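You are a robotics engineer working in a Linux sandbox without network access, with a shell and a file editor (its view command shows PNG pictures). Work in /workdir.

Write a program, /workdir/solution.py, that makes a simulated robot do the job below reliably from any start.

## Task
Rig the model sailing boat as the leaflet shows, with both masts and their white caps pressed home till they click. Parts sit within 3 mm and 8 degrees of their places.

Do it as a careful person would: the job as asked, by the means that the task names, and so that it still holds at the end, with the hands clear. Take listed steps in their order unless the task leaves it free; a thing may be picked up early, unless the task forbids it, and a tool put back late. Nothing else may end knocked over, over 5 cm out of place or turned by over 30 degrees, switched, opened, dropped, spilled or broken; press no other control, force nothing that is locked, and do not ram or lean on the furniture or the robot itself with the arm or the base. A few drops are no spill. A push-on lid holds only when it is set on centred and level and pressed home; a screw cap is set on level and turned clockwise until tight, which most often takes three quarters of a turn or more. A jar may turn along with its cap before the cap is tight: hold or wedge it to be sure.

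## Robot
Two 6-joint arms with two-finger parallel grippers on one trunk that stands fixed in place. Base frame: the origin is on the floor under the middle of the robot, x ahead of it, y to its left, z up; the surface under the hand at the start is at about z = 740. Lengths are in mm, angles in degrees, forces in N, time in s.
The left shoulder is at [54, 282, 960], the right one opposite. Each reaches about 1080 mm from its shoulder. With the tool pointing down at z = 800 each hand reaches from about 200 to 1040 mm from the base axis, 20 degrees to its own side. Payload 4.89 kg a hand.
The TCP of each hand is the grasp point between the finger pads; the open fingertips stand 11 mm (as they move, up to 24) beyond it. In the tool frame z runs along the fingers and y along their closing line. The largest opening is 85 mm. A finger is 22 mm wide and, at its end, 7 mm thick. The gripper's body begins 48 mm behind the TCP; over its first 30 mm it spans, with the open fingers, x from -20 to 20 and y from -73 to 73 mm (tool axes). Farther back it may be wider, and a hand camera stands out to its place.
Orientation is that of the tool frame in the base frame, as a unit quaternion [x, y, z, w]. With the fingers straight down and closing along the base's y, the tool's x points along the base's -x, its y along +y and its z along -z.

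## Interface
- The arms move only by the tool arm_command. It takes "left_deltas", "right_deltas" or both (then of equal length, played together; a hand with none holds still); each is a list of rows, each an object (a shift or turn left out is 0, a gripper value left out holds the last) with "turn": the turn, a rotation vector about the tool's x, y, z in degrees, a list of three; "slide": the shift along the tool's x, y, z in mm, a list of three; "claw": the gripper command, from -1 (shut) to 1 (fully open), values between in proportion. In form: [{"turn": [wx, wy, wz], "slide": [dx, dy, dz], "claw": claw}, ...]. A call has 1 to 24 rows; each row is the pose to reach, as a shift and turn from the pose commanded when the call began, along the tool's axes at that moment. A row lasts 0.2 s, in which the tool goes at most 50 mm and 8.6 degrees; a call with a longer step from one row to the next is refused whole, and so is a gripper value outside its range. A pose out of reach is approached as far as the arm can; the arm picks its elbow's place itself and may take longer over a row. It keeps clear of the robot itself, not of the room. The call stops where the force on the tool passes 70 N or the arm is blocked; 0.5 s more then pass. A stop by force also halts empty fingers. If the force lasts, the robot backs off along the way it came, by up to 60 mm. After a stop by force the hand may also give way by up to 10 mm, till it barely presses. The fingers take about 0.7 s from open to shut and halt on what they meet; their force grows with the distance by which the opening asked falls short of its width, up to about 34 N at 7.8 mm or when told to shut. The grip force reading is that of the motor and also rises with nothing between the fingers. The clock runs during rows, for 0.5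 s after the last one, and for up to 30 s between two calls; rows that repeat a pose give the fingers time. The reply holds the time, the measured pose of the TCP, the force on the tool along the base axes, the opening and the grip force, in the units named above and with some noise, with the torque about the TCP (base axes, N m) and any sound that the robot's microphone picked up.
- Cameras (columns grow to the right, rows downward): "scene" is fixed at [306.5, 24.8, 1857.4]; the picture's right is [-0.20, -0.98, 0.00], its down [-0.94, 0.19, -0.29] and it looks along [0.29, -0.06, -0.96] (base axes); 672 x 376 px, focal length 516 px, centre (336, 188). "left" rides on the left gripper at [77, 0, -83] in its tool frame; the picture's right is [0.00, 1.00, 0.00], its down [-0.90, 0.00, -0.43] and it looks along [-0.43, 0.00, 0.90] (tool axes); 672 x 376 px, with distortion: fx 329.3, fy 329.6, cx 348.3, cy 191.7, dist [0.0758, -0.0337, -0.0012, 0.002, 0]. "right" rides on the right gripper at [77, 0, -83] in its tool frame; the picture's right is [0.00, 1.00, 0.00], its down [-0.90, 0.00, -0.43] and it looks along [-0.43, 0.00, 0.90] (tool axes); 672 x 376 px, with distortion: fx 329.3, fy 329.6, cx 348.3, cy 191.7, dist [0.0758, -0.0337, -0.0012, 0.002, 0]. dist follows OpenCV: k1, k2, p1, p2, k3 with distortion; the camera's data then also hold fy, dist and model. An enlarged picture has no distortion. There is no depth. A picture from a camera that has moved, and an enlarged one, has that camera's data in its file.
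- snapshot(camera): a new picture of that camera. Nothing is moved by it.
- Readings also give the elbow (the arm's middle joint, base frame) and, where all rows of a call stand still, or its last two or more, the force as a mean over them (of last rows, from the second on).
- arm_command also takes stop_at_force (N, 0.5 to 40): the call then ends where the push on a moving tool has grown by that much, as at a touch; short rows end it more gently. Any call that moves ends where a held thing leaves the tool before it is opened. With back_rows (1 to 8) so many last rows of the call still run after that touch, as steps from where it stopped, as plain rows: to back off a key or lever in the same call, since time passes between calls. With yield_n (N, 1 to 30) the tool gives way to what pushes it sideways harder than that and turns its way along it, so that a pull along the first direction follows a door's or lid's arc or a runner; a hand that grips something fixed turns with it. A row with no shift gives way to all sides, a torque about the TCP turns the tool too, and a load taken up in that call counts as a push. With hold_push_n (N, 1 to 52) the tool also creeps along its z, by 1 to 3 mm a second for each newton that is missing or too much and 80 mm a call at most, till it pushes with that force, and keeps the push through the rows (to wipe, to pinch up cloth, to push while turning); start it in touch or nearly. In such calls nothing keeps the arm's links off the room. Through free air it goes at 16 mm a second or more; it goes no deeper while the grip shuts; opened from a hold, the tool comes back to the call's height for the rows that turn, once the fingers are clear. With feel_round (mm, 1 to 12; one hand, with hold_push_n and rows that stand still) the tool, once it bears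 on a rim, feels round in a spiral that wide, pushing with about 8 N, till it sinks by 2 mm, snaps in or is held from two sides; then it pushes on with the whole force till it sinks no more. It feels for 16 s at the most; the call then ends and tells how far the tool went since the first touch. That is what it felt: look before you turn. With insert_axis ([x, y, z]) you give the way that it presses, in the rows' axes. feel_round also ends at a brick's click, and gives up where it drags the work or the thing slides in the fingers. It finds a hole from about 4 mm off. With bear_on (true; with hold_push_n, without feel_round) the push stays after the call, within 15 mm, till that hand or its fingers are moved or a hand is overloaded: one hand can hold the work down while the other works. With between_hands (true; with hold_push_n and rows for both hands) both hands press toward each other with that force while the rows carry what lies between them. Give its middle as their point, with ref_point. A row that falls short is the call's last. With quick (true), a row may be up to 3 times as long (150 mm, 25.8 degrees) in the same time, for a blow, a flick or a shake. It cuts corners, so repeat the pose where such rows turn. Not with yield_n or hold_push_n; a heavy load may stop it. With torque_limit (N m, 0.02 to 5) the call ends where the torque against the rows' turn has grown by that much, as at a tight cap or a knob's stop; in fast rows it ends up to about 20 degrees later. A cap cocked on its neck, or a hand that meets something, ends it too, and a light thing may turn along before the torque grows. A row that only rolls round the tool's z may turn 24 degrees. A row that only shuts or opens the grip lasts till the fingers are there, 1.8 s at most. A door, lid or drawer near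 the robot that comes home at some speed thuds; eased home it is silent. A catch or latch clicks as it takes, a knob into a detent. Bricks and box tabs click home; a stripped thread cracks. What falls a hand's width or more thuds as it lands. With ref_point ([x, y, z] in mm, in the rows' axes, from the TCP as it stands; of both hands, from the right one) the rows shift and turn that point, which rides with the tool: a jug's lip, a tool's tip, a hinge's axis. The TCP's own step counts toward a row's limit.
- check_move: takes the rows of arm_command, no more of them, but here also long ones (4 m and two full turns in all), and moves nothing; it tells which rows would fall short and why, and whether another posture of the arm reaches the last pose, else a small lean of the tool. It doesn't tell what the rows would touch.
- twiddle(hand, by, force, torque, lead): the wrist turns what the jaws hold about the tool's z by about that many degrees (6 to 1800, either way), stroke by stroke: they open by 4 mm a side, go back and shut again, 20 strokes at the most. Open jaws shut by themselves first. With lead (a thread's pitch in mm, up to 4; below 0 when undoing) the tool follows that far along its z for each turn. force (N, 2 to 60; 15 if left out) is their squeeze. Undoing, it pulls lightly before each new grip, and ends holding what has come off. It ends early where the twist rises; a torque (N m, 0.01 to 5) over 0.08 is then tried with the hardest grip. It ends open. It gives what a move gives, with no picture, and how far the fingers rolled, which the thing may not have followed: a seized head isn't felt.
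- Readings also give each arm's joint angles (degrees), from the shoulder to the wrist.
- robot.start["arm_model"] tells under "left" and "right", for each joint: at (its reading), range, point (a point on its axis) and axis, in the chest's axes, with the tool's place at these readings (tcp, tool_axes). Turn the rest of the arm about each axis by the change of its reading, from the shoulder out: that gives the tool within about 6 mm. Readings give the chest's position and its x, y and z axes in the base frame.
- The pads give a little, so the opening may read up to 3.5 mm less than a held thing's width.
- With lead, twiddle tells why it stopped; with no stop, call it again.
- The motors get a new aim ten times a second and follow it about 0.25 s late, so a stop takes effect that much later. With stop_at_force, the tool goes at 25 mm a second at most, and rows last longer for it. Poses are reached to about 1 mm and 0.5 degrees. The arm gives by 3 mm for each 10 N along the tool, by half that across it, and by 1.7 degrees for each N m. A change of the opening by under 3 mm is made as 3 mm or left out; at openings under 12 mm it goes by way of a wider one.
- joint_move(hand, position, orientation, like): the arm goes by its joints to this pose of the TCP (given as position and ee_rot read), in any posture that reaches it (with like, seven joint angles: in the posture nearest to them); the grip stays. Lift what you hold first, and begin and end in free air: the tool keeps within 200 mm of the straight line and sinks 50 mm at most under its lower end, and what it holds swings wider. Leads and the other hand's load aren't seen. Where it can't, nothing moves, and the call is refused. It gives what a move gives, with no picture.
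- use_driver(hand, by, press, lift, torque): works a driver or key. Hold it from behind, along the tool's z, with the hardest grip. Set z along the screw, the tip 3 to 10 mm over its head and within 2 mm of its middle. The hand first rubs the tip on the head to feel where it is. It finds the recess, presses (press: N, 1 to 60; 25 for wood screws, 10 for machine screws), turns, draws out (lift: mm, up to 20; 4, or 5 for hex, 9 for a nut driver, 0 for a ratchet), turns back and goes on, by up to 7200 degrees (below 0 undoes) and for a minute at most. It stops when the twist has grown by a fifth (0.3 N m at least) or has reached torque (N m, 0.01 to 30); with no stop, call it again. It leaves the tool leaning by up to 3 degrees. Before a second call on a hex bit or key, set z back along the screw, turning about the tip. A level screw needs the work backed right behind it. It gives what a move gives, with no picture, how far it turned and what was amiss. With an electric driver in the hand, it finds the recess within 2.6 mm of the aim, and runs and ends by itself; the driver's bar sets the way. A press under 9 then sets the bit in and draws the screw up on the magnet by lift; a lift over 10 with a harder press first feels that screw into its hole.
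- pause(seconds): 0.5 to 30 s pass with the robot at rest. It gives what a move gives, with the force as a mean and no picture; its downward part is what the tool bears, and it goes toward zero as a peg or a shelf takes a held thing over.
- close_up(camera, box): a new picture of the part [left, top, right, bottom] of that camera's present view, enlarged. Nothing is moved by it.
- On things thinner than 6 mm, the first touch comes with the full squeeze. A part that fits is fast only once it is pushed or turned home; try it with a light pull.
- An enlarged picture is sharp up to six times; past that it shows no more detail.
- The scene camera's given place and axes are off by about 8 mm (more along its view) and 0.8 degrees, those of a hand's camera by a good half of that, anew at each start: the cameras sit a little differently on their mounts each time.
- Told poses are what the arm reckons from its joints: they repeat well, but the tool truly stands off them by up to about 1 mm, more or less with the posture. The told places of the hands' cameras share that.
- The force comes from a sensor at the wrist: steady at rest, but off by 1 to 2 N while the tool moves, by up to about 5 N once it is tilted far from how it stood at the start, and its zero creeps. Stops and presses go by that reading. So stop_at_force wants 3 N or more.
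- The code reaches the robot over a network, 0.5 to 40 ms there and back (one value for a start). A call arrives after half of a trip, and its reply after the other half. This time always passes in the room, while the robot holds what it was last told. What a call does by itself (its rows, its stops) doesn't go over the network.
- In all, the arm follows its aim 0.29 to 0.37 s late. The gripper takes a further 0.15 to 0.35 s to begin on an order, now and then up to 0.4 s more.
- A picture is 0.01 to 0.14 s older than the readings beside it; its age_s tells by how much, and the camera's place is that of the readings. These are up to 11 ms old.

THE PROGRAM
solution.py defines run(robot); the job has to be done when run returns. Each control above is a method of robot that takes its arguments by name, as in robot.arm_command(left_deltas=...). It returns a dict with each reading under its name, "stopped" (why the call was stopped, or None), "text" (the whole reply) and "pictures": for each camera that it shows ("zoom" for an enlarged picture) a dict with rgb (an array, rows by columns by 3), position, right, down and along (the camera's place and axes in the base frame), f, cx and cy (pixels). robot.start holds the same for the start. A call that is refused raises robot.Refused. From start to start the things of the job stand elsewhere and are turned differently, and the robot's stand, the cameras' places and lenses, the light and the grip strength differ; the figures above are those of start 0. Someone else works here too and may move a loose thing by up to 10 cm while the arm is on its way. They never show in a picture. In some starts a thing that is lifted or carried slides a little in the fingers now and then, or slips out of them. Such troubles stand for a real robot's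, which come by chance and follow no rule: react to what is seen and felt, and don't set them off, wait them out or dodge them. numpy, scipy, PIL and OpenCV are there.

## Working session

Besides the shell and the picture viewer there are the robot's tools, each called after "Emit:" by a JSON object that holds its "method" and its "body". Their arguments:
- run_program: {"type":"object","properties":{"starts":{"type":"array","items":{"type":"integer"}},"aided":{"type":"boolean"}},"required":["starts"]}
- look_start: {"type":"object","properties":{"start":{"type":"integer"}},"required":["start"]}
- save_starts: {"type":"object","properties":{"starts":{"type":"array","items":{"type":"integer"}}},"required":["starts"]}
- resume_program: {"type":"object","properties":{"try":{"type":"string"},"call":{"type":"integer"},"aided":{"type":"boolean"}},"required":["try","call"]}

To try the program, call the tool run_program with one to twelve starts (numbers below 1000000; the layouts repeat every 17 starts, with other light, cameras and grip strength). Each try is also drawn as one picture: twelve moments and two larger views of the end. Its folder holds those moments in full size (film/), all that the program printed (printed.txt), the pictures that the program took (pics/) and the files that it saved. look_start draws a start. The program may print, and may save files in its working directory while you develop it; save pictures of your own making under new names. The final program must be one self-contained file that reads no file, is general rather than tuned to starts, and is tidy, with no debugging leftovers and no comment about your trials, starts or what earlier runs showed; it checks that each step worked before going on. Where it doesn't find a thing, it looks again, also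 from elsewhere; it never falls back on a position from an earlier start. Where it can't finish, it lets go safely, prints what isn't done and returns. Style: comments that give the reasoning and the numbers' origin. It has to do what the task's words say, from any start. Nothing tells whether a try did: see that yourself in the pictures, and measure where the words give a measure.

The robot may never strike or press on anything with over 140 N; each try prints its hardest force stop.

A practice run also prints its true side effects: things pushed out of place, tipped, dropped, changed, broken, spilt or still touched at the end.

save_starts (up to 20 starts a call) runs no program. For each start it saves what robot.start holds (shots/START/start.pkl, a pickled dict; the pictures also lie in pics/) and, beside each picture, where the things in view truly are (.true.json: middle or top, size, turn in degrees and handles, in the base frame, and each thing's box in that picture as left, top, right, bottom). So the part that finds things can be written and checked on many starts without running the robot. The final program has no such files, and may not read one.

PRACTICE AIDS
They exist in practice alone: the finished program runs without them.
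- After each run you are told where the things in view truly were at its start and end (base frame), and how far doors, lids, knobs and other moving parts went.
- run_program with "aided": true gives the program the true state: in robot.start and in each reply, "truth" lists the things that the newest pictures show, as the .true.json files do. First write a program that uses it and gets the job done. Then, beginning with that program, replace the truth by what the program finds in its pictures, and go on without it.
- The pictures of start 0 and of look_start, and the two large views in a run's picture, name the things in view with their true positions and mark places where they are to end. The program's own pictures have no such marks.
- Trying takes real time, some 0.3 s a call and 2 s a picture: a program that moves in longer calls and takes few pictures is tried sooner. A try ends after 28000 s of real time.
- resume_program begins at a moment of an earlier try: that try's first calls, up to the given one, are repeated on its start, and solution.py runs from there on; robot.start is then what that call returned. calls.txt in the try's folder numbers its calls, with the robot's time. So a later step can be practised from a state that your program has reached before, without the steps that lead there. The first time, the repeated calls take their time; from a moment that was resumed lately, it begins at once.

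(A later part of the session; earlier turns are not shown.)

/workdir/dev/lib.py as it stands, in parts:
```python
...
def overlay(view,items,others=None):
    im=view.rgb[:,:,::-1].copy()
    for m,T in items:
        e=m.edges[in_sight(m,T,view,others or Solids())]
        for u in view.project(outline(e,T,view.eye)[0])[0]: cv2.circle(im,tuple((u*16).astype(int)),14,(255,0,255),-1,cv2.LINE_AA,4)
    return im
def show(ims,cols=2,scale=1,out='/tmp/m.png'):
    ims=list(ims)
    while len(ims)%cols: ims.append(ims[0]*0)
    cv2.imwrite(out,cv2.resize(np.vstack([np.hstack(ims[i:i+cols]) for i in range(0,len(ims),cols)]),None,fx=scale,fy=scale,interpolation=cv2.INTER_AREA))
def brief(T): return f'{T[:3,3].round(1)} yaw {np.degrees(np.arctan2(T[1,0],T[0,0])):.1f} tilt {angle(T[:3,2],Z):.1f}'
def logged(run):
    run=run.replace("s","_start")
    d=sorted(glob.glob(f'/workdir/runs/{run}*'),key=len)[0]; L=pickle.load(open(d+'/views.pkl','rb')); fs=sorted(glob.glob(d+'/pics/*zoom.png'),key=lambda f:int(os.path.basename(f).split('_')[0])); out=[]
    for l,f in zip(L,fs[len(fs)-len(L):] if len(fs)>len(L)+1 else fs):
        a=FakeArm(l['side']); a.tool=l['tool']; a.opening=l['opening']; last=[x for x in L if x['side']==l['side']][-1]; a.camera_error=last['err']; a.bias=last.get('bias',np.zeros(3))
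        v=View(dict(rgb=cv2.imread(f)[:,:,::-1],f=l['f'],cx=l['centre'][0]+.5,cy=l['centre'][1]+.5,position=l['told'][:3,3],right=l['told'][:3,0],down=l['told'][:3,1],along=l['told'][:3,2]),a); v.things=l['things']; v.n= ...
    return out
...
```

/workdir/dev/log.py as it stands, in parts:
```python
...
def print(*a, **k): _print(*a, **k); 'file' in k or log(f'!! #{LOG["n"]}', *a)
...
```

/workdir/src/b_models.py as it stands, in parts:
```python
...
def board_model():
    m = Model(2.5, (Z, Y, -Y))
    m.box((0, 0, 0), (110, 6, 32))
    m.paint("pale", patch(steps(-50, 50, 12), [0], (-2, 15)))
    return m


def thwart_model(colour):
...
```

Emit:
{"method": "run_program", "body": {"starts": [34,35,36,37,38,39,40,41,42,43,44,45]}}

```text
start 34: the program ran to its end; ended at 1111 s after 566 calls; force stops 0; side effects: none; picture: runs/028_start34/film.png
truly, at the start (base frame, mm): model boat hull middle [575.0, -16.0, 790.0], turned -90.0 degrees; hiking pole middle [716.0, 400.0, 763.0], turned -90.0 degrees; hiking pole middle [716.0, 368.0, 763.0], turned -90.0 degrees; hiking pole middle [716.0, 336.0, 763.0], turned -90.0 degrees; hiking pole middle [716.0, 304.0, 763.0], turned -90.0 degrees; hiking pole middle [716.0, 272.0, 763.0], turned -90.0 degrees; hiking pole middle [716.0, 240.0, 763.0], turned -90.0 degrees; thwart middle [763.0, 146.0, 761.0], turned -85.0 degrees; thwart middle [765.0, 95.0, 761.0], turned -90.0 degrees; thwart middle [762.0, 47.0, 761.0], turned -91.0 degrees; water keg middle [693.0, -142.0, 751.0], turned 88.0 degrees; water keg middle [726.0, -213.0, 766.0], turned 154.0 degrees; name board middle [765.0, -165.0, 764.0], turned -90.0 degrees; steering oar middle [520.0, -384.0, 782.0], turned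 -90.0 degrees; mainsail middle [777.0, -371.0, 750.0], turned 179.0 degrees; foresail middle [606.0, -395.0, 837.0], turned -90.0 degrees
truly, at the end (base frame, mm): model boat hull middle [575.0, -16.0, 790.0], turned -90.0 degrees; hiking pole middle [609.0, 115.0, 830.0], turned -89.0 degrees; hiking pole middle [606.0, 83.0, 830.0], turned -90.0 degrees; hiking pole middle [604.0, 50.0, 830.0], turned -90.0 degrees; hiking pole middle [603.0, 19.0, 830.0], turned -90.0 degrees; hiking pole middle [604.0, -13.0, 830.0], turned -90.0 degrees; hiking pole middle [605.0, -45.0, 830.0], turned -90.0 degrees; thwart middle [580.0, -165.0, 828.0], turned -90.0 degrees; thwart middle [580.0, -80.0, 828.0], turned -90.0 degrees; thwart middle [580.0, 191.0, 828.0], turned -90.0 degrees; water keg middle [580.0, -122.0, 821.0], turned -5.0 degrees; water keg middle [580.0, 150.0, 821.0], turned 20.0 degrees; name board middle [513.0, -15.0, 776.0], turned -90.0 degrees; steering oar middle [580.0, 242.0, 832.0], turned -90.0 degrees; mainsail middle [545.0, -20.0, 905.0], turned -90.0 degrees; foresail middle [558.0, -127.0, 890.0], turned -91.0 degrees
The boat is rigged.

start 35: the program ran to its end; ended at 1309 s after 671 calls; force stops 0; side effects: none; picture: runs/028_start35/film.png
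truly, at the start (base frame, mm): model boat hull middle [908.0, -16.0, 790.0], turned 94.0 degrees; hiking pole middle [751.0, -453.0, 763.0], turned 88.0 degrees; hiking pole middle [733.0, -418.0, 763.0], turned 90.0 degrees; hiking pole middle [733.0, -386.0, 763.0], turned 90.0 degrees; hiking pole middle [733.0, -354.0, 763.0], turned 90.0 degrees; hiking pole middle [733.0, -322.0, 763.0], turned 90.0 degrees; hiking pole middle [733.0, -290.0, 763.0], turned 90.0 degrees; thwart middle [687.0, -200.0, 761.0], turned 89.0 degrees; thwart middle [685.0, -145.0, 761.0], turned 90.0 degrees; thwart middle [685.0, -89.0, 761.0], turned 90.0 degrees; water keg middle [780.0, -146.0, 758.0], turned 173.0 degrees; water keg middle [763.0, 247.0, 758.0], turned -26.0 degrees; name board middle [685.0, 115.0, 764.0], turned 90.0 degrees; steering oar middle [930.0, 334.0, 782.0], turned 90.0 degrees; mainsail middle [595.0, 287.0, 746.0], turned -38.0 degrees; foresail middle [732.0, 414.0, 776.0], turned -171.0 degrees
truly, at the end (base frame, mm): model boat hull middle [827.0, 40.0, 790.0], turned 98.0 degrees; hiking pole middle [811.0, -94.0, 830.0], turned 97.0 degrees; hiking pole middle [810.0, -62.0, 830.0], turned 98.0 degrees; hiking pole middle [807.0, -30.0, 830.0], turned 97.0 degrees; hiking pole middle [803.0, 2.0, 830.0], turned 97.0 degrees; hiking pole middle [799.0, 34.0, 830.0], turned 98.0 degrees; hiking pole middle [793.0, 64.0, 830.0], turned 98.0 degrees; thwart middle [803.0, 187.0, 828.0], turned 98.0 degrees; thwart middle [814.0, 103.0, 828.0], turned 97.0 degrees; thwart middle [849.0, -166.0, 828.0], turned 98.0 degrees; water keg middle [808.0, 145.0, 821.0], turned -65.0 degrees; water keg middle [843.0, -125.0, 821.0], turned -102.0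 degrees; name board middle [888.0, 47.0, 776.0], turned 98.0 degrees; steering oar middle [856.0, -216.0, 832.0], turned 98.0 degrees; mainsail middle [856.0, 48.0, 905.0], turned 97.0 degrees; foresail middle [830.0, 153.0, 890.0], turned 98.0 degrees
advance: the aft keg is not where it was
The boat is rigged.

start 36: the program ran to its end; ended at 1162 s after 598 calls; force stops 0; side effects: none; picture: runs/028_start36/film.png
truly, at the start (base frame, mm): model boat hull middle [627.0, 67.0, 790.0], turned -88.0 degrees; hiking pole middle [791.0, 506.0, 763.0], turned -87.0 degrees; hiking pole middle [766.0, 468.0, 763.0], turned -90.0 degrees; hiking pole middle [766.0, 436.0, 763.0], turned -90.0 degrees; hiking pole middle [766.0, 404.0, 763.0], turned -90.0 degrees; hiking pole middle [766.0, 372.0, 763.0], turned -90.0 degrees; hiking pole middle [766.0, 340.0, 763.0], turned -90.0 degrees; thwart middle [808.0, 242.0, 761.0], turned -90.0 degrees; thwart middle [815.0, 195.0, 761.0], turned -90.0 degrees; thwart middle [815.0, 139.0, 761.0], turned -90.0 degrees; water keg middle [777.0, -26.0, 766.0], turned 104.0 degrees; water keg middle [761.0, -74.0, 758.0], turned 173.0 degrees; name board middle [815.0, -65.0, 764.0], turned -90.0 degrees; steering oar middle [570.0, -284.0, 782.0], turned -90.0 degrees; mainsail middle [867.0, -256.0, 750.0], turned 173.0 degrees; foresail middle [656.0, -295.0, 837.0], turned -90.0 degrees
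truly, at the end (base frame, mm): model boat hull middle [627.0, 67.0, 790.0], turned -88.0 degrees; hiking pole middle [657.0, 199.0, 830.0], turned -89.0 degrees; hiking pole middle [655.0, 167.0, 830.0], turned -89.0 degrees; hiking pole middle [654.0, 135.0, 830.0], turned -88.0 degrees; hiking pole middle [654.0, 103.0, 830.0], turned -89.0 degrees; hiking pole middle [655.0, 71.0, 830.0], turned -88.0 degrees; hiking pole middle [658.0, 39.0, 830.0], turned -88.0 degrees; thwart middle [636.0, -82.0, 828.0], turned -89.0 degrees; thwart middle [634.0, 3.0, 828.0], turned -89.0 degrees; thwart middle [626.0, 274.0, 828.0], turned -88.0 degrees; water keg middle [635.0, -39.0, 821.0], turned 145.0 degrees; water keg middle [627.0, 233.0, 821.0], turned -41.0 degrees; name board middle [563.0, 67.0, 776.0], turned -88.0 degrees; steering oar middle [624.0, 325.0, 832.0], turned -88.0 degrees; mainsail middle [598.0, 63.0, 905.0], turned -90.0 degrees; foresail middle [612.0, -44.0, 890.0], turned -88.0 degrees
advance: the fingers missed the mainsail's cap
The boat is rigged.

start 37: the program ran to its end; ended at 1315 s after 640 calls; force stops 0; side effects: none; picture: runs/028_start37/film.png
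truly, at the start (base frame, mm): model boat hull middle [916.0, -92.0, 790.0], turned -80.0 degrees; hiking pole middle [685.0, -508.0, 763.0], turned 93.0 degrees; hiking pole middle [683.0, -468.0, 763.0], turned 90.0 degrees; hiking pole middle [683.0, -436.0, 763.0], turned 90.0 degrees; hiking pole middle [683.0, -404.0, 763.0], turned 90.0 degrees; hiking pole middle [683.0, -372.0, 763.0], turned 90.0 degrees; hiking pole middle [683.0, -340.0, 763.0], turned 90.0 degrees; thwart middle [637.0, -239.0, 761.0], turned 88.0 degrees; thwart middle [635.0, -195.0, 761.0], turned 90.0 degrees; thwart middle [633.0, -134.0, 761.0], turned 89.0 degrees; water keg middle [769.0, 146.0, 758.0], turned 6.0 degrees; water keg middle [733.0, -294.0, 758.0], turned -23.0 degrees; name board middle [635.0, 65.0, 764.0], turned 90.0 degrees; steering oar middle [880.0, 284.0, 782.0], turned 90.0 degrees; mainsail middle [667.0, 273.0, 851.0], turned 90.0 degrees; foresail middle [794.0, 295.0, 837.0], turned 90.0 degrees
truly, at the end (base frame, mm): model boat hull middle [848.0, -130.0, 790.0], turned -83.0 degrees; hiking pole middle [867.0, 4.0, 830.0], turned -83.0 degrees; hiking pole middle [868.0, -28.0, 830.0], turned -83.0 degrees; hiking pole middle [870.0, -60.0, 830.0], turned -83.0 degrees; hiking pole middle [872.0, -92.0, 830.0], turned -84.0 degrees; hiking pole middle [876.0, -124.0, 830.0], turned -84.0 degrees; hiking pole middle [881.0, -155.0, 830.0], turned -83.0 degrees; thwart middle [870.0, -277.0, 828.0], turned -84.0 degrees; thwart middle [861.0, -194.0, 828.0], turned 97.0 degrees; thwart middle [829.0, 76.0, 828.0], turned -83.0 degrees; water keg middle [865.0, -236.0, 821.0], turned -100.0 degrees; water keg middle [834.0, 36.0, 821.0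], turned -35.0 degrees; name board middle [787.0, -136.0, 776.0], turned -84.0 degrees; steering oar middle [824.0, 127.0, 832.0], turned -83.0 degrees; mainsail middle [820.0, -137.0, 905.0], turned -85.0 degrees; foresail middle [844.0, -242.0, 890.0], turned -84.0 degrees
The boat is rigged.

start 38: the program ran to its end; ended at 1043 s after 560 calls; force stops 0; side effects: none; picture: runs/028_start38/film.png
truly, at the start (base frame, mm): model boat hull middle [527.0, 206.0, 790.0], turned -79.0 degrees; hiking pole middle [788.0, 507.0, 763.0], turned -87.0 degrees; hiking pole middle [766.0, 468.0, 763.0], turned -90.0 degrees; hiking pole middle [766.0, 436.0, 763.0], turned -90.0 degrees; hiking pole middle [766.0, 404.0, 763.0], turned -90.0 degrees; hiking pole middle [766.0, 372.0, 763.0], turned -90.0 degrees; hiking pole middle [766.0, 340.0, 763.0], turned -90.0 degrees; thwart middle [815.0, 251.0, 761.0], turned -90.0 degrees; thwart middle [815.0, 195.0, 761.0], turned -90.0 degrees; thwart middle [817.0, 152.0, 761.0], turned -91.0 degrees; water keg middle [897.0, 352.0, 758.0], turned 106.0 degrees; water keg middle [818.0, 89.0, 766.0], turned 180.0 degrees; name board middle [815.0, -65.0, 764.0], turned -90.0 degrees; steering oar middle [570.0, -284.0, 782.0], turned -90.0 degrees; mainsail middle [888.0, -252.0, 746.0], turned -62.0 degrees; foresail middle [481.0, -140.0, 746.0], turned 0.0 degrees
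truly, at the end (base frame, mm): model boat hull middle [527.0, 206.0, 790.0], turned -79.0 degrees; hiking pole middle [534.0, 342.0, 830.0], turned -78.0 degrees; hiking pole middle [538.0, 309.0, 830.0], turned -78.0 degrees; hiking pole middle [541.0, 278.0, 830.0], turned -79.0 degrees; hiking pole middle [548.0, 246.0, 830.0], turned -78.0 degrees; hiking pole middle [554.0, 214.0, 830.0], turned -78.0 degrees; hiking pole middle [562.0, 183.0, 830.0], turned -79.0 degrees; thwart middle [561.0, 61.0, 828.0], turned -79.0 degrees; thwart middle [544.0, 145.0, 828.0], turned -78.0 degrees; thwart middle [490.0, 410.0, 828.0], turned -79.0 degrees; water keg middle [499.0, 370.0, 821.0], turned 96.0 degrees; water keg middle [553.0, 103.0, 821.0], turned -26.0 degrees; name board middle [466.0, 196.0, 776.0], turned -79.0 degrees; steering oar middle [479.0, 460.0, 832.0], turned -79.0 degrees; mainsail middle [498.0, 196.0, 905.0], turned -79.0 degrees; foresail middle [532.0, 94.0, 890.0], turned -79.0 degrees
The boat is rigged.

start 39: the program ran to its end; ended at 1088 s after 563 calls; force stops 0; side effects: none; picture: runs/028_start39/film.png
truly, at the start (base frame, mm): model boat hull middle [610.0, 69.0, 790.0], turned -86.0 degrees; hiking pole middle [771.0, 504.0, 763.0], turned -89.0 degrees; hiking pole middle [766.0, 468.0, 763.0], turned -90.0 degrees; hiking pole middle [766.0, 436.0, 763.0], turned -90.0 degrees; hiking pole middle [766.0, 404.0, 763.0], turned -90.0 degrees; hiking pole middle [766.0, 372.0, 763.0], turned -90.0 degrees; hiking pole middle [766.0, 340.0, 763.0], turned -90.0 degrees; thwart middle [813.0, 249.0, 761.0], turned -85.0 degrees; thwart middle [814.0, 188.0, 761.0], turned -90.0 degrees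; thwart middle [813.0, 117.0, 759.0], turned -90.0 degrees; water keg middle [960.0, -175.0, 758.0], turned -39.0 degrees; water keg middle [868.0, 41.0, 758.0], turned -104.0 degrees; name board middle [815.0, -65.0, 764.0], turned -90.0 degrees; steering oar middle [570.0, -284.0, 782.0], turned -90.0 degrees; mainsail middle [784.0, -273.0, 851.0], turned -90.0 degrees; foresail middle [656.0, -295.0, 837.0], turned -90.0 degrees
truly, at the end (base frame, mm): model boat hull middle [610.0, 69.0, 790.0], turned -86.0 degrees; hiking pole middle [635.0, 202.0, 830.0], turned -86.0 degrees; hiking pole middle [635.0, 170.0, 830.0], turned -86.0 degrees; hiking pole middle [634.0, 137.0, 830.0], turned -86.0 degrees; hiking pole middle [636.0, 106.0, 830.0], turned -86.0 degrees; hiking pole middle [639.0, 73.0, 830.0], turned -86.0 degrees; hiking pole middle [642.0, 41.0, 830.0], turned -86.0 degrees; thwart middle [625.0, -80.0, 828.0], turned -87.0 degrees; thwart middle [619.0, 5.0, 828.0], turned -86.0 degrees; thwart middle [602.0, 275.0, 828.0], turned -86.0 degrees; water keg middle [605.0, 234.0, 821.0], turned -32.0 degrees; water keg middle [621.0, -38.0, 821.0], turned -53.0 degrees; name board middle [549.0, 65.0, 776.0], turned -86.0 degrees; steering oar middle [598.0, 326.0, 832.0], turned -86.0 degrees; mainsail middle [582.0, 63.0, 905.0], turned -88.0 degrees; foresail middle [601.0, -43.0, 890.0], turned -88.0 degrees
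advance: no clear way for the right arm
The boat is rigged.

start 40: the program ran to its end; ended at 1062 s after 584 calls; force stops 0; side effects: none; picture: runs/028_start40/film.png
truly, at the start (base frame, mm): model boat hull middle [531.0, 17.0, 790.0], turned -90.0 degrees; hiking pole middle [716.0, 400.0, 763.0], turned -90.0 degrees; hiking pole middle [716.0, 368.0, 763.0], turned -90.0 degrees; hiking pole middle [716.0, 336.0, 763.0], turned -90.0 degrees; hiking pole middle [716.0, 304.0, 763.0], turned -90.0 degrees; hiking pole middle [716.0, 272.0, 763.0], turned -90.0 degrees; hiking pole middle [702.0, 235.0, 763.0], turned -87.0 degrees; thwart middle [765.0, 151.0, 761.0], turned -90.0 degrees; thwart middle [765.0, 95.0, 761.0], turned -90.0 degrees; thwart middle [766.0, 38.0, 761.0], turned -91.0 degrees; water keg middle [667.0, -8.0, 758.0], turned -11.0 degrees; water keg middle [669.0, -73.0, 758.0], turned 162.0 degrees; name board middle [765.0, -165.0, 764.0], turned -90.0 degrees; steering oar middle [520.0, -384.0, 782.0], turned -90.0 degrees; mainsail middle [733.0, -373.0, 851.0], turned -90.0 degrees; foresail middle [606.0, -395.0, 837.0], turned -90.0 degrees
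truly, at the end (base frame, mm): model boat hull middle [531.0, 17.0, 790.0], turned -90.0 degrees; hiking pole middle [566.0, 148.0, 830.0], turned -90.0 degrees; hiking pole middle [563.0, 116.0, 830.0], turned -91.0 degrees; hiking pole middle [561.0, 84.0, 830.0], turned -90.0 degrees; hiking pole middle [561.0, 51.0, 830.0], turned -90.0 degrees; hiking pole middle [561.0, 20.0, 830.0], turned -91.0 degrees; hiking pole middle [562.0, -13.0, 830.0], turned -91.0 degrees; thwart middle [536.0, -132.0, 828.0], turned -90.0 degrees; thwart middle [536.0, -48.0, 828.0], turned -90.0 degrees; thwart middle [538.0, 223.0, 828.0], turned -90.0 degrees; water keg middle [538.0, 182.0, 821.0], turned -145.0 degrees; water keg middle [535.0, -90.0, 821.0], turned -108.0 degrees; name board middle [470.0, 19.0, 776.0], turned -90.0 degrees; steering oar middle [537.0, 275.0, 832.0], turned -90.0 degrees; mainsail middle [501.0, 12.0, 905.0], turned -90.0 degrees; foresail middle [513.0, -94.0, 890.0], turned -91.0 degrees
advance: the left arm was stopped on its way
The boat is rigged.

start 41: the program ran to its end; ended at 1079 s after 564 calls; force stops 0; side effects: none; picture: runs/028_start41/film.png
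truly, at the start (base frame, mm): model boat hull middle [657.0, -71.0, 790.0], turned -93.0 degrees; hiking pole middle [836.0, 353.0, 763.0], turned -88.0 degrees; hiking pole middle [816.0, 318.0, 763.0], turned -90.0 degrees; hiking pole middle [816.0, 286.0, 763.0], turned -90.0 degrees; hiking pole middle [816.0, 254.0, 763.0], turned -90.0 degrees; hiking pole middle [816.0, 222.0, 763.0], turned -90.0 degrees; hiking pole middle [816.0, 190.0, 763.0], turned -90.0 degrees; thwart middle [865.0, 101.0, 761.0], turned -90.0 degrees; thwart middle [865.0, 45.0, 761.0], turned -90.0 degrees; thwart middle [865.0, -11.0, 761.0], turned -90.0 degrees; water keg middle [780.0, -26.0, 758.0], turned -51.0 degrees; water keg middle [879.0, -350.0, 758.0], turned -87.0 degrees; name board middle [865.0, -215.0, 764.0], turned -90.0 degrees; steering oar middle [620.0, -434.0, 782.0], turned -90.0 degrees; mainsail middle [871.0, -524.0, 776.0], turned 49.0 degrees; foresail middle [679.0, -437.0, 761.0], turned 10.0 degrees
truly, at the end (base frame, mm): model boat hull middle [657.0, -71.0, 790.0], turned -93.0 degrees; hiking pole middle [698.0, 57.0, 830.0], turned -93.0 degrees; hiking pole middle [694.0, 26.0, 830.0], turned -93.0 degrees; hiking pole middle [689.0, -6.0, 830.0], turned -93.0 degrees; hiking pole middle [688.0, -38.0, 830.0], turned -93.0 degrees; hiking pole middle [687.0, -70.0, 830.0], turned -93.0 degrees; hiking pole middle [686.0, -102.0, 830.0], turned -93.0 degrees; thwart middle [654.0, -220.0, 828.0], turned -93.0 degrees; thwart middle [659.0, -135.0, 828.0], turned -93.0 degrees; thwart middle [673.0, 135.0, 828.0], turned -93.0 degrees; water keg middle [656.0, -178.0, 821.0], turned -110.0 degrees; water keg middle [672.0, 95.0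, 821.0], turned -62.0 degrees; name board middle [596.0, -67.0, 776.0], turned -93.0 degrees; steering oar middle [676.0, 186.0, 832.0], turned -93.0 degrees; mainsail middle [628.0, -74.0, 905.0], turned -94.0 degrees; foresail middle [634.0, -181.0, 890.0], turned -94.0 degrees
The boat is rigged.

start 42: the program ran to its end; ended at 1140 s after 589 calls; force stops 0; side effects: none; picture: runs/028_start42/film.png
truly, at the start (base frame, mm): model boat hull middle [575.0, 84.0, 790.0], turned -90.0 degrees; hiking pole middle [716.0, 500.0, 763.0], turned -90.0 degrees; hiking pole middle [716.0, 468.0, 763.0], turned -90.0 degrees; hiking pole middle [716.0, 436.0, 763.0], turned -90.0 degrees; hiking pole middle [716.0, 404.0, 763.0], turned -90.0 degrees; hiking pole middle [716.0, 372.0, 763.0], turned -90.0 degrees; hiking pole middle [716.0, 340.0, 763.0], turned -90.0 degrees; thwart middle [765.0, 251.0, 761.0], turned -90.0 degrees; thwart middle [765.0, 195.0, 761.0], turned -90.0 degrees; thwart middle [765.0, 139.0, 761.0], turned -90.0 degrees; water keg middle [685.0, -52.0, 751.0], turned 91.0 degrees; water keg middle [678.0, -241.0, 758.0], turned 1.0 degrees; name board middle [765.0, -65.0, 764.0], turned -90.0 degrees; steering oar middle [520.0, -284.0, 782.0], turned -90.0 degrees; mainsail middle [851.0, -246.0, 749.0], turned 155.0 degrees; foresail middle [634.0, -463.0, 746.0], turned 134.0 degrees
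truly, at the end (base frame, mm): model boat hull middle [575.0, 84.0, 790.0], turned -90.0 degrees; hiking pole middle [609.0, 214.0, 830.0], turned -90.0 degrees; hiking pole middle [606.0, 182.0, 830.0], turned -91.0 degrees; hiking pole middle [605.0, 150.0, 830.0], turned -90.0 degrees; hiking pole middle [604.0, 118.0, 830.0], turned -91.0 degrees; hiking pole middle [604.0, 86.0, 830.0], turned -90.0 degrees; hiking pole middle [606.0, 54.0, 830.0], turned -90.0 degrees; thwart middle [580.0, -66.0, 828.0], turned -91.0 degrees; thwart middle [580.0, 19.0, 828.0], turned -90.0 degrees; thwart middle [580.0, 290.0, 828.0], turned -90.0 degrees; water keg middle [581.0, 249.0, 821.0], turned 86.0 degrees; name board middle [514.0, 85.0, 776.0], turned -90.0 degrees; steering oar middle [580.0, 341.0, 832.0], turned -90.0 degrees; mainsail middle [546.0, 79.0, 905.0], turned -90.0 degrees; foresail middle [558.0, -27.0, 890.0], turned -91.0 degrees; masthead cap middle [580.0, 20.0, 1006.0], turned -67.0 degrees
The boat is rigged.

start 43: the program ran to its end; ended at 1466 s after 755 calls; force stops 0; side effects: none; picture: runs/028_start43/film.png
truly, at the start (base frame, mm): model boat hull middle [584.0, 36.0, 790.0], turned -85.0 degrees; hiking pole middle [770.0, 459.0, 763.0], turned -89.0 degrees; hiking pole middle [766.0, 418.0, 763.0], turned -90.0 degrees; hiking pole middle [766.0, 386.0, 763.0], turned -90.0 degrees; hiking pole middle [766.0, 354.0, 763.0], turned -90.0 degrees; hiking pole middle [766.0, 322.0, 763.0], turned -90.0 degrees; hiking pole middle [766.0, 290.0, 763.0], turned -90.0 degrees; thwart middle [815.0, 201.0, 761.0], turned -90.0 degrees; thwart middle [815.0, 152.0, 761.0], turned -87.0 degrees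; thwart middle [814.0, 85.0, 761.0], turned -87.0 degrees; water keg middle [738.0, -189.0, 758.0], turned 42.0 degrees; water keg middle [721.0, -39.0, 758.0], turned -155.0 degrees; name board middle [815.0, -115.0, 764.0], turned -90.0 degrees; steering oar middle [570.0, -334.0, 782.0], turned -90.0 degrees; mainsail middle [796.0, -321.0, 751.0], turned -140.0 degrees; foresail middle [656.0, -345.0, 837.0], turned -90.0 degrees
truly, at the end (base frame, mm): model boat hull middle [584.0, 36.0, 790.0], turned -85.0 degrees; hiking pole middle [607.0, 168.0, 830.0], turned -86.0 degrees; hiking pole middle [607.0, 138.0, 830.0], turned -85.0 degrees; hiking pole middle [608.0, 106.0, 830.0], turned -85.0 degrees; hiking pole middle [609.0, 73.0, 830.0], turned -85.0 degrees; hiking pole middle [612.0, 41.0, 830.0], turned -85.0 degrees; hiking pole middle [617.0, 11.0, 830.0], turned -85.0 degrees; thwart middle [602.0, -112.0, 828.0], turned -87.0 degrees; thwart middle [594.0, -27.0, 828.0], turned -85.0 degrees; thwart middle [572.0, 242.0, 828.0], turned -85.0 degrees; water keg middle [575.0, 202.0, 821.0], turned 82.0 degrees; water keg middle [597.0, -70.0, 821.0], turned 11.0 degrees; name board middle [523.0, 32.0, 776.0], turned -85.0 degrees; steering oar middle [568.0, 293.0, 832.0], turned -85.0 degrees; mainsail middle [555.0, 29.0, 905.0], turned -86.0 degrees; foresail middle [577.0, -75.0, 890.0], turned -88.0 degrees
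advance: the right arm fell short of its goal
advance: the steering oar is not in the hand as it was
advance: the steering oar is not in the hand as it was
advance: the left arm was stopped on its way
advance: the left arm was stopped on its way
The boat is rigged.

start 44: the program ran to its end; ended at 1698 s after 917 calls; force stops 0; side effects: none; picture: runs/028_start44/film.png
truly, at the start (base frame, mm): model boat hull middle [675.0, 66.0, 790.0], turned 90.0 degrees; hiking pole middle [533.0, -350.0, 763.0], turned 90.0 degrees; hiking pole middle [533.0, -318.0, 763.0], turned 90.0 degrees; hiking pole middle [533.0, -286.0, 763.0], turned 90.0 degrees; hiking pole middle [533.0, -254.0, 763.0], turned 90.0 degrees; hiking pole middle [533.0, -222.0, 763.0], turned 90.0 degrees; hiking pole middle [533.0, -190.0, 763.0], turned 90.0 degrees; thwart middle [480.0, -91.0, 761.0], turned 94.0 degrees; thwart middle [485.0, -45.0, 761.0], turned 90.0 degrees; thwart middle [484.0, 51.0, 751.0], turned 93.0 degrees; water keg middle [543.0, 200.0, 758.0], turned -30.0 degrees; water keg middle [379.0, 311.0, 758.0], turned -109.0 degrees; name board middle [485.0, 215.0, 764.0], turned 90.0 degrees; steering oar middle [730.0, 434.0, 782.0], turned 90.0 degrees; mainsail middle [496.0, 446.0, 773.0], turned 70.0 degrees; foresail middle [644.0, 445.0, 837.0], turned 90.0 degrees
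truly, at the end (base frame, mm): model boat hull middle [675.0, 66.0, 790.0], turned 90.0 degrees; hiking pole middle [642.0, -65.0, 830.0], turned 90.0 degrees; hiking pole middle [645.0, -33.0, 830.0], turned 89.0 degrees; hiking pole middle [646.0, -1.0, 830.0], turned 90.0 degrees; hiking pole middle [647.0, 30.0, 830.0], turned 90.0 degrees; hiking pole middle [647.0, 63.0, 830.0], turned 90.0 degrees; hiking pole middle [645.0, 95.0, 830.0], turned 90.0 degrees; thwart middle [670.0, 215.0, 828.0], turned 90.0 degrees; thwart middle [670.0, 130.0, 828.0], turned 90.0 degrees; thwart middle [670.0, -141.0, 828.0], turned 90.0 degrees; water keg middle [670.0, -100.0, 821.0], turned -93.0 degrees; name board middle [737.0, 66.0, 776.0], turned 90.0 degrees; steering oar middle [670.0, -192.0, 832.0], turned 90.0 degrees; mainsail middle [705.0, 71.0, 905.0], turned 90.0 degrees; foresail middle [693.0, 177.0, 890.0], turned 91.0 degrees; masthead cap middle [670.0, 215.0, 976.0], turned -9.0 degrees
advance: the aft keg is not where it was
advance: the fingers missed the orange thwart
advance: the fingers missed the orange thwart
advance: the fingers missed the orange thwart
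advance: the fingers missed the orange thwart
advance: the fingers missed the orange thwart
advance: the fingers missed the orange thwart
advance: the fingers missed the orange thwart
advance: the fingers met something on their way to the orange thwart
The boat is rigged.

start 45: the program ran to its end; ended at 1944 s after 933 calls; force stops 0; side effects: none; picture: runs/028_start45/film.png
truly, at the start (base frame, mm): model boat hull middle [856.0, -25.0, 790.0], turned 91.0 degrees; hiking pole middle [683.0, -400.0, 763.0], turned 90.0 degrees; hiking pole middle [683.0, -368.0, 763.0], turned 90.0 degrees; hiking pole middle [683.0, -336.0, 763.0], turned 90.0 degrees; hiking pole middle [683.0, -304.0, 763.0], turned 90.0 degrees; hiking pole middle [683.0, -272.0, 763.0], turned 90.0 degrees; hiking pole middle [680.0, -237.0, 763.0], turned 90.0 degrees; thwart middle [629.0, -139.0, 761.0], turned 88.0 degrees; thwart middle [635.0, -95.0, 761.0], turned 90.0 degrees; thwart middle [635.0, -39.0, 761.0], turned 90.0 degrees; water keg middle [728.0, -99.0, 758.0], turned -55.0 degrees; water keg middle [563.0, -289.0, 758.0], turned 158.0 degrees; name board middle [635.0, 165.0, 764.0], turned 90.0 degrees; steering oar middle [880.0, 384.0, 782.0], turned 90.0 degrees; mainsail middle [667.0, 373.0, 851.0], turned 90.0 degrees; foresail middle [1052.0, 379.0, 746.0], turned -140.0 degrees
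truly, at the end (base frame, mm): model boat hull middle [782.0, 32.0, 790.0], turned 95.0 degrees; hiking pole middle [760.0, -101.0, 830.0], turned 94.0 degrees; hiking pole middle [760.0, -68.0, 830.0], turned 95.0 degrees; hiking pole middle [758.0, -38.0, 830.0], turned 95.0 degrees; hiking pole middle [757.0, -5.0, 830.0], turned 95.0 degrees; hiking pole middle [754.0, 26.0, 830.0], turned 95.0 degrees; hiking pole middle [749.0, 58.0, 830.0], turned 95.0 degrees; thwart middle [765.0, 180.0, 828.0], turned -85.0 degrees; thwart middle [772.0, 96.0, 828.0], turned 95.0 degrees; thwart middle [794.0, -174.0, 828.0], turned 95.0 degrees; water keg middle [768.0, 138.0, 821.0], turned -77.0 degrees; water keg middle [791.0, -134.0, 821.0], turned 85.0 degrees; name board middle [844.0, 37.0, 776.0], turned -85.0 degrees; steering oar middle [799.0, -225.0, 832.0], turned 95.0 degrees; mainsail middle [812.0, 39.0, 905.0], turned 95.0 degrees; foresail middle [791.0, 145.0, 890.0], turned 96.0 degrees
advance: the fingers missed the name board
advance: the name board does not go into its place
advance: the fingers missed the name board
advance: the fingers missed the name board
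advance: the fingers missed the name board
advance: the fingers missed the name board
advance: the name board does not go into its place
The boat is rigged.
```

```bash
cd /workdir; grep -n -A75 '== forward keg done=True' runs/028_start44/log.txt | grep -v "hull \[\|recovered" | cut -c1-170 | head -48
```

```text
81:== forward keg done=True call 184 t=400
82- plan orange thwart cost 19 0s left pt [0. 0. 0.] w77 c3 tilt 0  left pt [0. 0. 0.] w77 c3 tilt 0
83-  cand orange thwart v88-88  [0.87] [484.8  50.7 751.5] yaw -86.9 tilt 180.0 0.4s
84-!! #192 advance: the fingers missed the orange thwart
87-  cand orange thwart v95-96  [0.9] [484.7  50.8 751.6] yaw -86.9 tilt 180.0 1.1s
88- plan orange thwart cost 30 2s left pt [0. 0. 0.] w77 c3 tilt 0  left pt [0. 0. 0.] w77 c3 tilt 0
89-   short #215 left 2.8 [482.6   49.48 820.91] 641.0 [[457.0, 214.0, 1063.0], [395.0, 96.0, 1063.0], [484.0, 50.0, 1063.0]]
90-  cand orange thwart v97-97  [0.86] [485.1  51.1 751.5] yaw -86.9 tilt 180.0 0.3s
91-!! #220 advance: the fingers missed the orange thwart
92-   short #224 left 2.1 [ 690.9    32.48 1053.01] 765.0 [[677.0, 126.0, 1303.0], [620.0, 6.0, 1303.0], [708.0, -36.0, 1284.0]]
94-   short #230 left 2.2 [764.    48.48 929.71] 783.0 [[768.0, 177.0, 1189.0], [725.0, 51.0, 1189.0], [816.0, 20.0, 1164.0]]
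96-   short #251 left 3.0 [ 381.    560.18 1147.21] 679.0 [[217.0, 582.0, 1390.0], [312.0, 490.0, 1390.0], [382.0, 561.0, 1389.0]]
97-  cand orange thwart v104-123 any [0.83 0.82 0.82] [484.2  50.9 751.4] yaw -87.0 tilt 180.0 4.5s
98-  cand orange thwart v124-125  [0.81 0.81] [485.1  50.8 751.5] yaw -86.9 tilt 180.0 0.8s
99- plan orange thwart cost 42 2s right pt [0. 0. 0.] w77 c3 tilt 0  right pt [0. 0. 0.] w77 c3 tilt 0
100-  cand orange thwart v126-126  [0.85] [485.   50.8 751.4] yaw -87.0 tilt 180.0 0.3s
101-!! #276 advance: the fingers missed the orange thwart
102-   short #285 left 2.2 [ 690.    196.68 1021.61] 650.0 [[635.0, 408.0, 1265.0], [632.0, 275.0, 1265.0], [730.0, 273.0, 1248.0]]
105-  cand orange thwart v133-134  [0.84] [485.5  50.8 751.3] yaw -87.1 tilt 180.0 0.8s
106- plan orange thwart cost 54 9s right pt [0. 0. 0.] w77 c3 tilt 0  right pt [0. 0. 0.] w77 c3 tilt 1
107-   short #297 left 3.0 [ 377.9   558.28 1151.21] 683.0 [[213.0, 579.0, 1393.0], [309.0, 486.0, 1393.0], [378.0, 558.0, 1393.0]]
108-   short #298 right 2.9 [483.1   50.02 817.79] 660.0 [[480.0, -116.0, 1060.0], [402.0, -8.0, 1060.0], [483.0, 51.0, 1060.0]]
109-  cand orange thwart v135-135  [0.84] [485.4  50.8 751.4] yaw -87.2 tilt 180.0 0.5s
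110-!! #303 advance: the fingers missed the orange thwart
111-   short #311 right 2.0 [ 379.7  -559.98 1147.99] 683.0 [[212.0, -580.0, 1389.0], [309.0, -488.0, 1389.0], [378.0, -560.0, 1390.0]]
112-   short #312 left 2.1 [ 693.7   199.48 1019.91] 652.0 [[637.0, 410.0, 1263.0], [634.0, 276.0, 1263.0], [733.0, 274.0, 1247.0]]
115-  cand orange thwart v142-161 any [0.79 0.79 0.79] [484.7  51.2 751.4] yaw -87.0 tilt 180.0 5.0s
116-  cand orange thwart v162-163  [0.84 0.42 0.19] [485.5  50.8 751.5] yaw -87.0 tilt 180.0 0.8s
117- plan orange thwart cost 66 9s right pt [0. 0. 0.] w77 c3 tilt 0  right pt [0. 0. 0.] w77 c3 tilt 0
118-  cand orange thwart v164-164  [0.86] [485.4  50.8 751.4] yaw -87.1 tilt 180.0 0.4s
119-!! #360 advance: the fingers missed the orange thwart
120-   short #368 right 2.5 [ 380.7  -559.58 1152.39] 680.0 [[216.0, -580.0, 1394.0], [312.0, -487.0, 1394.0], [381.0, -559.0, 1394.0]]
123-  cand orange thwart v171-172  [0.89] [485.3  50.8 751.3] yaw -87.0 tilt 180.0 1.0s
124- plan orange thwart cost 78 9s right pt [0. 0. 0.] w77 c3 tilt 0  right pt [0. 0. 0.] w77 c3 tilt 1
125-   short #381 left 3.0 [ 382.4   561.48 1148.91] 677.0 [[218.0, 583.0, 1391.0], [313.0, 491.0, 1391.0], [383.0, 563.0, 1391.0]]
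126-  cand orange thwart v173-173  [0.87] [485.3  51.  751.4] yaw -87.1 tilt 180.0 0.4s
127-!! #388 advance: the fingers missed the orange thwart
130-   short #420 left 2.1 [ 379.9   560.48 1147.91] 681.0 [[214.0, 582.0, 1390.0], [310.0, 490.0, 1390.0], [379.0, 562.0, 1390.0]]
131-  cand orange thwart v180-199 any [0.85 0.85 0.85] [484.8  51.2 751.4] yaw -87.2 tilt 180.0 4.9s
132-  cand orange thwart v200-201  [0.89 0.29 0.23] [485.5  50.8 751.6] yaw -87.2 tilt 180.0 0.7s
133- plan orange thwart cost 90 9s right pt [0. 0. 0.] w77 c3 tilt 0  right pt [0. 0. 0.] w77 c3 tilt 0
134-  cand orange thwart v202-202  [0.87] [485.6  51.1 751.4] yaw -87.3 tilt 180.0 0.5s
135-!! #445 advance: the fingers missed the orange thwart
136-   short #453 right 3.0 [ 380.9  -560.08 1152.89] 679.0 [[216.0, -581.0, 1395.0], [312.0, -488.0, 1395.0], [382.0, -559.0, 1395.0]]
139-  cand orange thwart v209-210  [0.82] [485.1  50.5 751.3] yaw -87.3 tilt 180.0 0.9s
140-  cand orange thwart v211-211  [0.88] [485.4  50.6 751.5] yaw -87.3 tilt 180.0 0.4s
141-   #470  [514.9, 51.4, 780.7] F[-0.6, -0.3, 0.3] o31.3 F by as much as was asked; the commanded pose now lies on th
142-!! #470 advance: the fingers met something on their way to the orange thwart
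```

```bash
cd /workdir && grep -n -A120 '== stock' runs/028_start45/log.txt | grep -v "hull \[\|recovered" | cut -c1-190 | head -64
```

```text
37:== stock bias [ 0.82 -1.43 -0.36] call 80 t=179
38-  cand forward keg v42-43  [0.88 0.88] [728.  -97.6 759.8] yaw -163.6 tilt 180.0 0.6s
39-  cand forward keg v42-43 any [0.89 0.88 0.87] [728.  -97.6 759.8] yaw -149.8 tilt 180.0 2.5s
40-  cand forward keg v44-44  [0.87 0.87] [728.2 -97.4 758. ] yaw -94.9 tilt 180.0 0.4s
41- picked forward keg #90 o22.0
42-   #96  [477.1, 425.0, 768.5] F[0.1, -0.1, 0.3] o22.0 F by as much as was asked; the commanded pose now lies on th
43-  cand forward keg v46-47  [0.87 0.87] [477.1 424.8 758.3] yaw -133.7 tilt 179.9 0.5s
44-  cand forward keg v46-47 any [0.87 0.87 0.87] [477.1 424.8 758.3] yaw -117.6 tilt 180.0 2.4s
45-  cand foresail's cap v48-49  [0.88 0.87 0.88] [765.8 314.1 740.2] yaw -54.6 tilt 0.0 0.6s
46-  cand foresail's cap v48-49 any [0.88 0.88 0.87] [765.8 314.1 740.2] yaw -9.8 tilt 0.0 2.1s
47-  cand foresail's cap v50-50  [0.86] [765.4 314.  740. ] yaw -20.5 tilt 0.0 0.3s
48- picked foresail's cap #112 o17.8
49-   #119  [538.0, 383.8, 769.1] F[0.1, 0.3, -0.3] o17.8 F by as much as was asked; the commanded pose now lies on th
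50-  cand foresail's cap v52-53  [0.89] [539.2 383.  740.2] yaw -5.3 tilt 0.0 0.5s
51-  cand foresail's cap v52-53 any [0.89 0.89 0.89] [539.2 383.  740.2] yaw -37.8 tilt 0.0 1.9s
53- plan name board cost 12 1s left pt [49.  0. 14.] w6 c0 tilt 0  left pt [49.  0. 14.] w6 c0 tilt 6
54-  cand name board v58-58  [0.88] [635.4 163.4 769.3] yaw 90.3 tilt 0.0 0.3s
55-!! #144 advance: the fingers missed the name board
58-  cand name board v62-63  [0.71] [637.2 166.4 764.9] yaw 90.2 tilt 10.0 1.1s
59-  cand name board v62-63 any [0.7  0.74 0.68] [637.2 166.4 764.9] yaw -89.8 tilt 10.0 2.9s
60- plan name board cost 24 1s left pt [49.  0. 14.] w6 c0 tilt 10  left pt [49.  0. 14.] w6 c0 tilt 6
61-  cand name board v64-64  [0.86 0.91 0.86] [637.8 166.1 765.6] yaw -89.5 tilt 9.3 0.3s
62- picked name board #165 o5.9
63-  line v65 #169 0.90 miss [ 0.7 -1.4 41.5] [-0.2 -1.7 35.2] hand [-1.3  0.4 -2.  -0.6  3.2 -0.2]
64-   short #171 right 5.1 [ 863.48 -117.77  961.56] 785.0 [[813.0, -387.0, 1178.0], [807.0, -254.0, 1178.0], [905.0, -249.0, 1160.0]]
65-  line v66 #174 0.90/0.58 miss [-0.9  1.9 16.1] [-0.7  1.9 17. ] hand [-2.6 -0.2  0.3 -0.6  2.7 -0.1]
66-  line v68 #177 0.90/0.61 miss [ 0.   0.  11.5] [ 0.5  0.1 12.4] hand [-2.4 -0.1 -0.9 -0.7  2.4  0. ]
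67-   #178  [844.7, 84.9, 822.5] F[0.0, 0.2, -0.1] o5.9 F by as much as was asked; the commanded pose now lies on th
68-  line v70 #180 0.83/0.77 miss [-0.4  2.1  3.5] [0.  2.  9.6] hand [-3.1 -0.   0.1 -0.5 -0.7  0.1]
69-  line v72 #183 0.85/0.77 miss [-0.4 -0.2 16.1] [-1.1 -0.3 15.3] hand [-3.3  0.4  0.4 -0.9 -0.7 -0.2]
70-  line v74 #186 0.86/0.76 miss [-0.8 -0.4 12.5] [-0.6 -0.4 11.6] hand [-3.   0.4 -0.6 -0.7  0.1 -0.3]
71-   #187  [844.7, 84.8, 822.1] F[0.3, -0.6, 0.4] o5.9 F by as much as was asked; the commanded pose now lies on th
72-   #188 feel [845.1, 84.4, 814.0] F[-0.1, -0.7, 1.6] o5.9 it sank and bears again, or is held from two sides; the comm
73-  line v76 #190 0.81/0.78 miss [-0.3 -2.2  3.2] [-0.6 -2.2  1.1] hand [-2.6  1.1 -0.7 -0.9  0.8 -0.1]
74-  line v78 #193 0.74/0.88 miss [0.4 2.7 9.6] [ 0.1  2.6 11.2] hand [-4.7  0.4 -0.6 -0.4  0.2 -0.3]
75-  line v80 #196 0.81/0.85 miss [-0.6  1.4  6.2] [-0.1  1.5  7.3] hand [-5.6  0.5 -0.2 -0.4 -0.4 -0.3]
76-   #197  [846.1, 83.3, 816.6] F[0.5, 1.0, -0.6] o5.9 F by as much as was asked; the commanded pose now lies on th
77-   #198 feel [846.0, 84.1, 813.4] F[0.7, 1.6, 8.4] o5.9 
78-  line v82 #200 0.87/0.62 miss [2.5 2.3 4.4] [ 1.3  2.1 -1.2] hand [-8.4 -0.   0.7 -0.5  2.3 -0.2]
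79-   short #201 left 5.3 [845.12  77.97 821.74] 782.0 [[808.0, 224.0, 1073.0], [775.0, 95.0, 1073.0], [870.0, 70.0, 1062.0]]
80-  line v84 #203 0.77/0.84 miss [-2.  -2.6  9.6] [-1.1 -2.5  7.9] hand [-6.1  0.5  1.2 -0.4  3.2 -0.3]
81-  line v86 #206 0.77/0.77 miss [-0.8  0.2  9. ] [0.2 0.2 9.6] hand [-6.7  0.5  1.2 -0.5  2.8 -0.2]
82-   #207  [846.0, 81.3, 818.8] F[0.2, 0.5, 0.5] o5.9 F by as much as was asked; the commanded pose now lies on th
83-   #208 feel [847.2, 83.7, 813.4] F[-0.1, 0.2, 1.2] o5.9 it sank and bears again, or is held from two sides; the comm
84-  line v88 #210 0.84/0.67 miss [1.3 2.6 3.5] [ 1.   2.4 -2.8] hand [-8.2  0.   2.8 -0.7  5.5 -0.3]
85-!! #211 advance: the name board does not go into its place
86-   short #221 right 2.2 [ 779.28 -161.17  983.66] 661.0 [[679.0, -419.0, 1191.0], [679.0, -286.0, 1191.0], [779.0, -286.0, 1191.0]]
89- plan name board cost 23 1s left pt [49.  0. 14.] w6 c0 tilt 0 stage [ 470.9 -386.6  769.4] yaw -134.0 tilt 15.1 
90-   #228  [448.5, -404.0, 814.9] F[-0.5, 0.4, -0.7] o5.9 F by as much as was asked; the commanded pose now lies on th
91-== name board done=False call 230 t=541
92-  cand name board v94-95  [0.76 0.39] [ 487.6 -391.4  743. ] yaw -134.5 tilt 90.0 0.4s
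93-  cand name board v96-97  [0.92] [ 487.1 -392.3  743.9] yaw -134.6 tilt 85.1 0.5s
94- plan name board cost 80 1s right pt [-42.   0.   0.] w32 c3 tilt 5 stage [ 500.2  -27.5 1086.5] yaw 127.2 tilt 50.9 left pt [49.  0. 14.] w6 c0 tilt 6
95-  cand name board v98-98  [0.87] [ 486.4 -392.1  743.1] yaw -134.4 tilt 90.0 0.3s
96-!! #248 advance: the fingers missed the name board
99-  cand name board v102-103  []  0.4s
100-  cand name board v102-103 any [0.72 0.65] [ 508.  -485.2  747.2] yaw 45.6 tilt 85.0 1.5s
101-  cand name board v104-105  [0.82] [ 508.7 -486.1  743. ] yaw 46.7 tilt 85.2 0.6s
102- plan name board cost 47 1s right pt [-42.   0.   0.] w32 c3 tilt 5 stage [ 452.3 -426.8  743. ] yaw 132.4 tilt 90.0 
103-  cand name board v106-106  [0.89] [ 508.2 -486.3  743.1] yaw 46.8 tilt 90.0 0.4s
104- picked name board #273 o31.8
105-   #278  [480.4, -459.2, 766.7] F[-1.1, -0.1, 0.1] o31.8 F by as much as was asked; the commanded pose now lies on th
106-== name board done=False call 280 t=653
107-  cand name board v108-109  [0.84] [ 452.6 -426.7  743.6] yaw 132.7 tilt 85.8 0.5s
```

```bash
cd /workdir && sed -n '189,193p;217,221p' runs/028_start44/calls.txt | cut -c1-260; sed -n '142,145p' runs/028_start45/calls.txt | cut -c1-260;  sed -n '143,160p' runs/028_start44/log.txt | grep -v "line v\|hull"| cut -c1-190; cd dev; python3 - <<'E'
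from lib import *
V=logged('028s44'); W=logged('028s45'); m=thwart_model('orange'); b=board_model()
show([overlay(V[88],[(m,V[89].things['orange thwart'])]),overlay(V[95],[(m,V[97].things['orange thwart'])]),overlay(W[58],[(b,W[59].things['name board'])]),overlay(W[98],[(b,W[99].things['name board'])])],2,.75)
print(brief(W[58].things['name board']),brief(W[59].things['name board']))
E
```

```text
189 412.2 s arm_command
190 415.7 s arm_command
191 417.1 s arm_command
192 418.9 s arm_command
193 419.9 s pause
217 467.4 s arm_command
218 470.7 s arm_command
219 472.7 s arm_command
220 474.6 s arm_command
221 475.6 s pause
142 349.6 s arm_command
143 351.1 s arm_command
144 352.8 s arm_command
145 353.8 s pause
== recovered call 485 t=926
  cand orange thwart v218-237 any [0.86 0.86 0.86] [485.   51.3 751.5] yaw -87.2 tilt 180.0 4.9s
  cand orange thwart v238-239  [0.81 0.25] [485.6  50.7 751.5] yaw -87.2 tilt 180.0 0.8s
   short #523 left 2.2 [513.1   52.58 830.81] 612.0 [[483.0, 215.0, 1074.0], [425.0, 95.0, 1074.0], [515.0, 52.0, 1073.0]]
  cand orange thwart v240-240  [0.86] [485.4  50.5 751.5] yaw -87.2 tilt 180.0 0.3s
 picked orange thwart #527 o26.1
== orange thwart done=False call 528 t=1002
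 plan orange thwart cost 33 0s left pt [ -0. -29.  -0.] w26 c4 tilt 0  left pt [ -0. -29.  -0.] w26 c4 tilt 1
   #538  [699.5, -140.9, 849.0] F[-0.8, -0.7, 0.0] o26.1 F by as much as was asked; the commanded pose now lies on th
  inspect orange thwart v248+  0.85/0.84 [-0.7  0.4 -0.  -0.   0.   0.1] True 
== orange thwart done=True call 544 t=1022
 plan green thwart cost 11 3s left pt [ -0. -20.  -0.] w26 c3 tilt 0  left pt [ -0. -20.  -0.] w26 c3 tilt 0
  cand green thwart v250-250  [0.85] [485.2 -46.  761.5] yaw 89.9 tilt 0.0 0.4s
[635.4 166.5 767.7] yaw 90.2 tilt 0.0 [635.3 164.5 767.7] yaw 90.3 tilt 0.5
```

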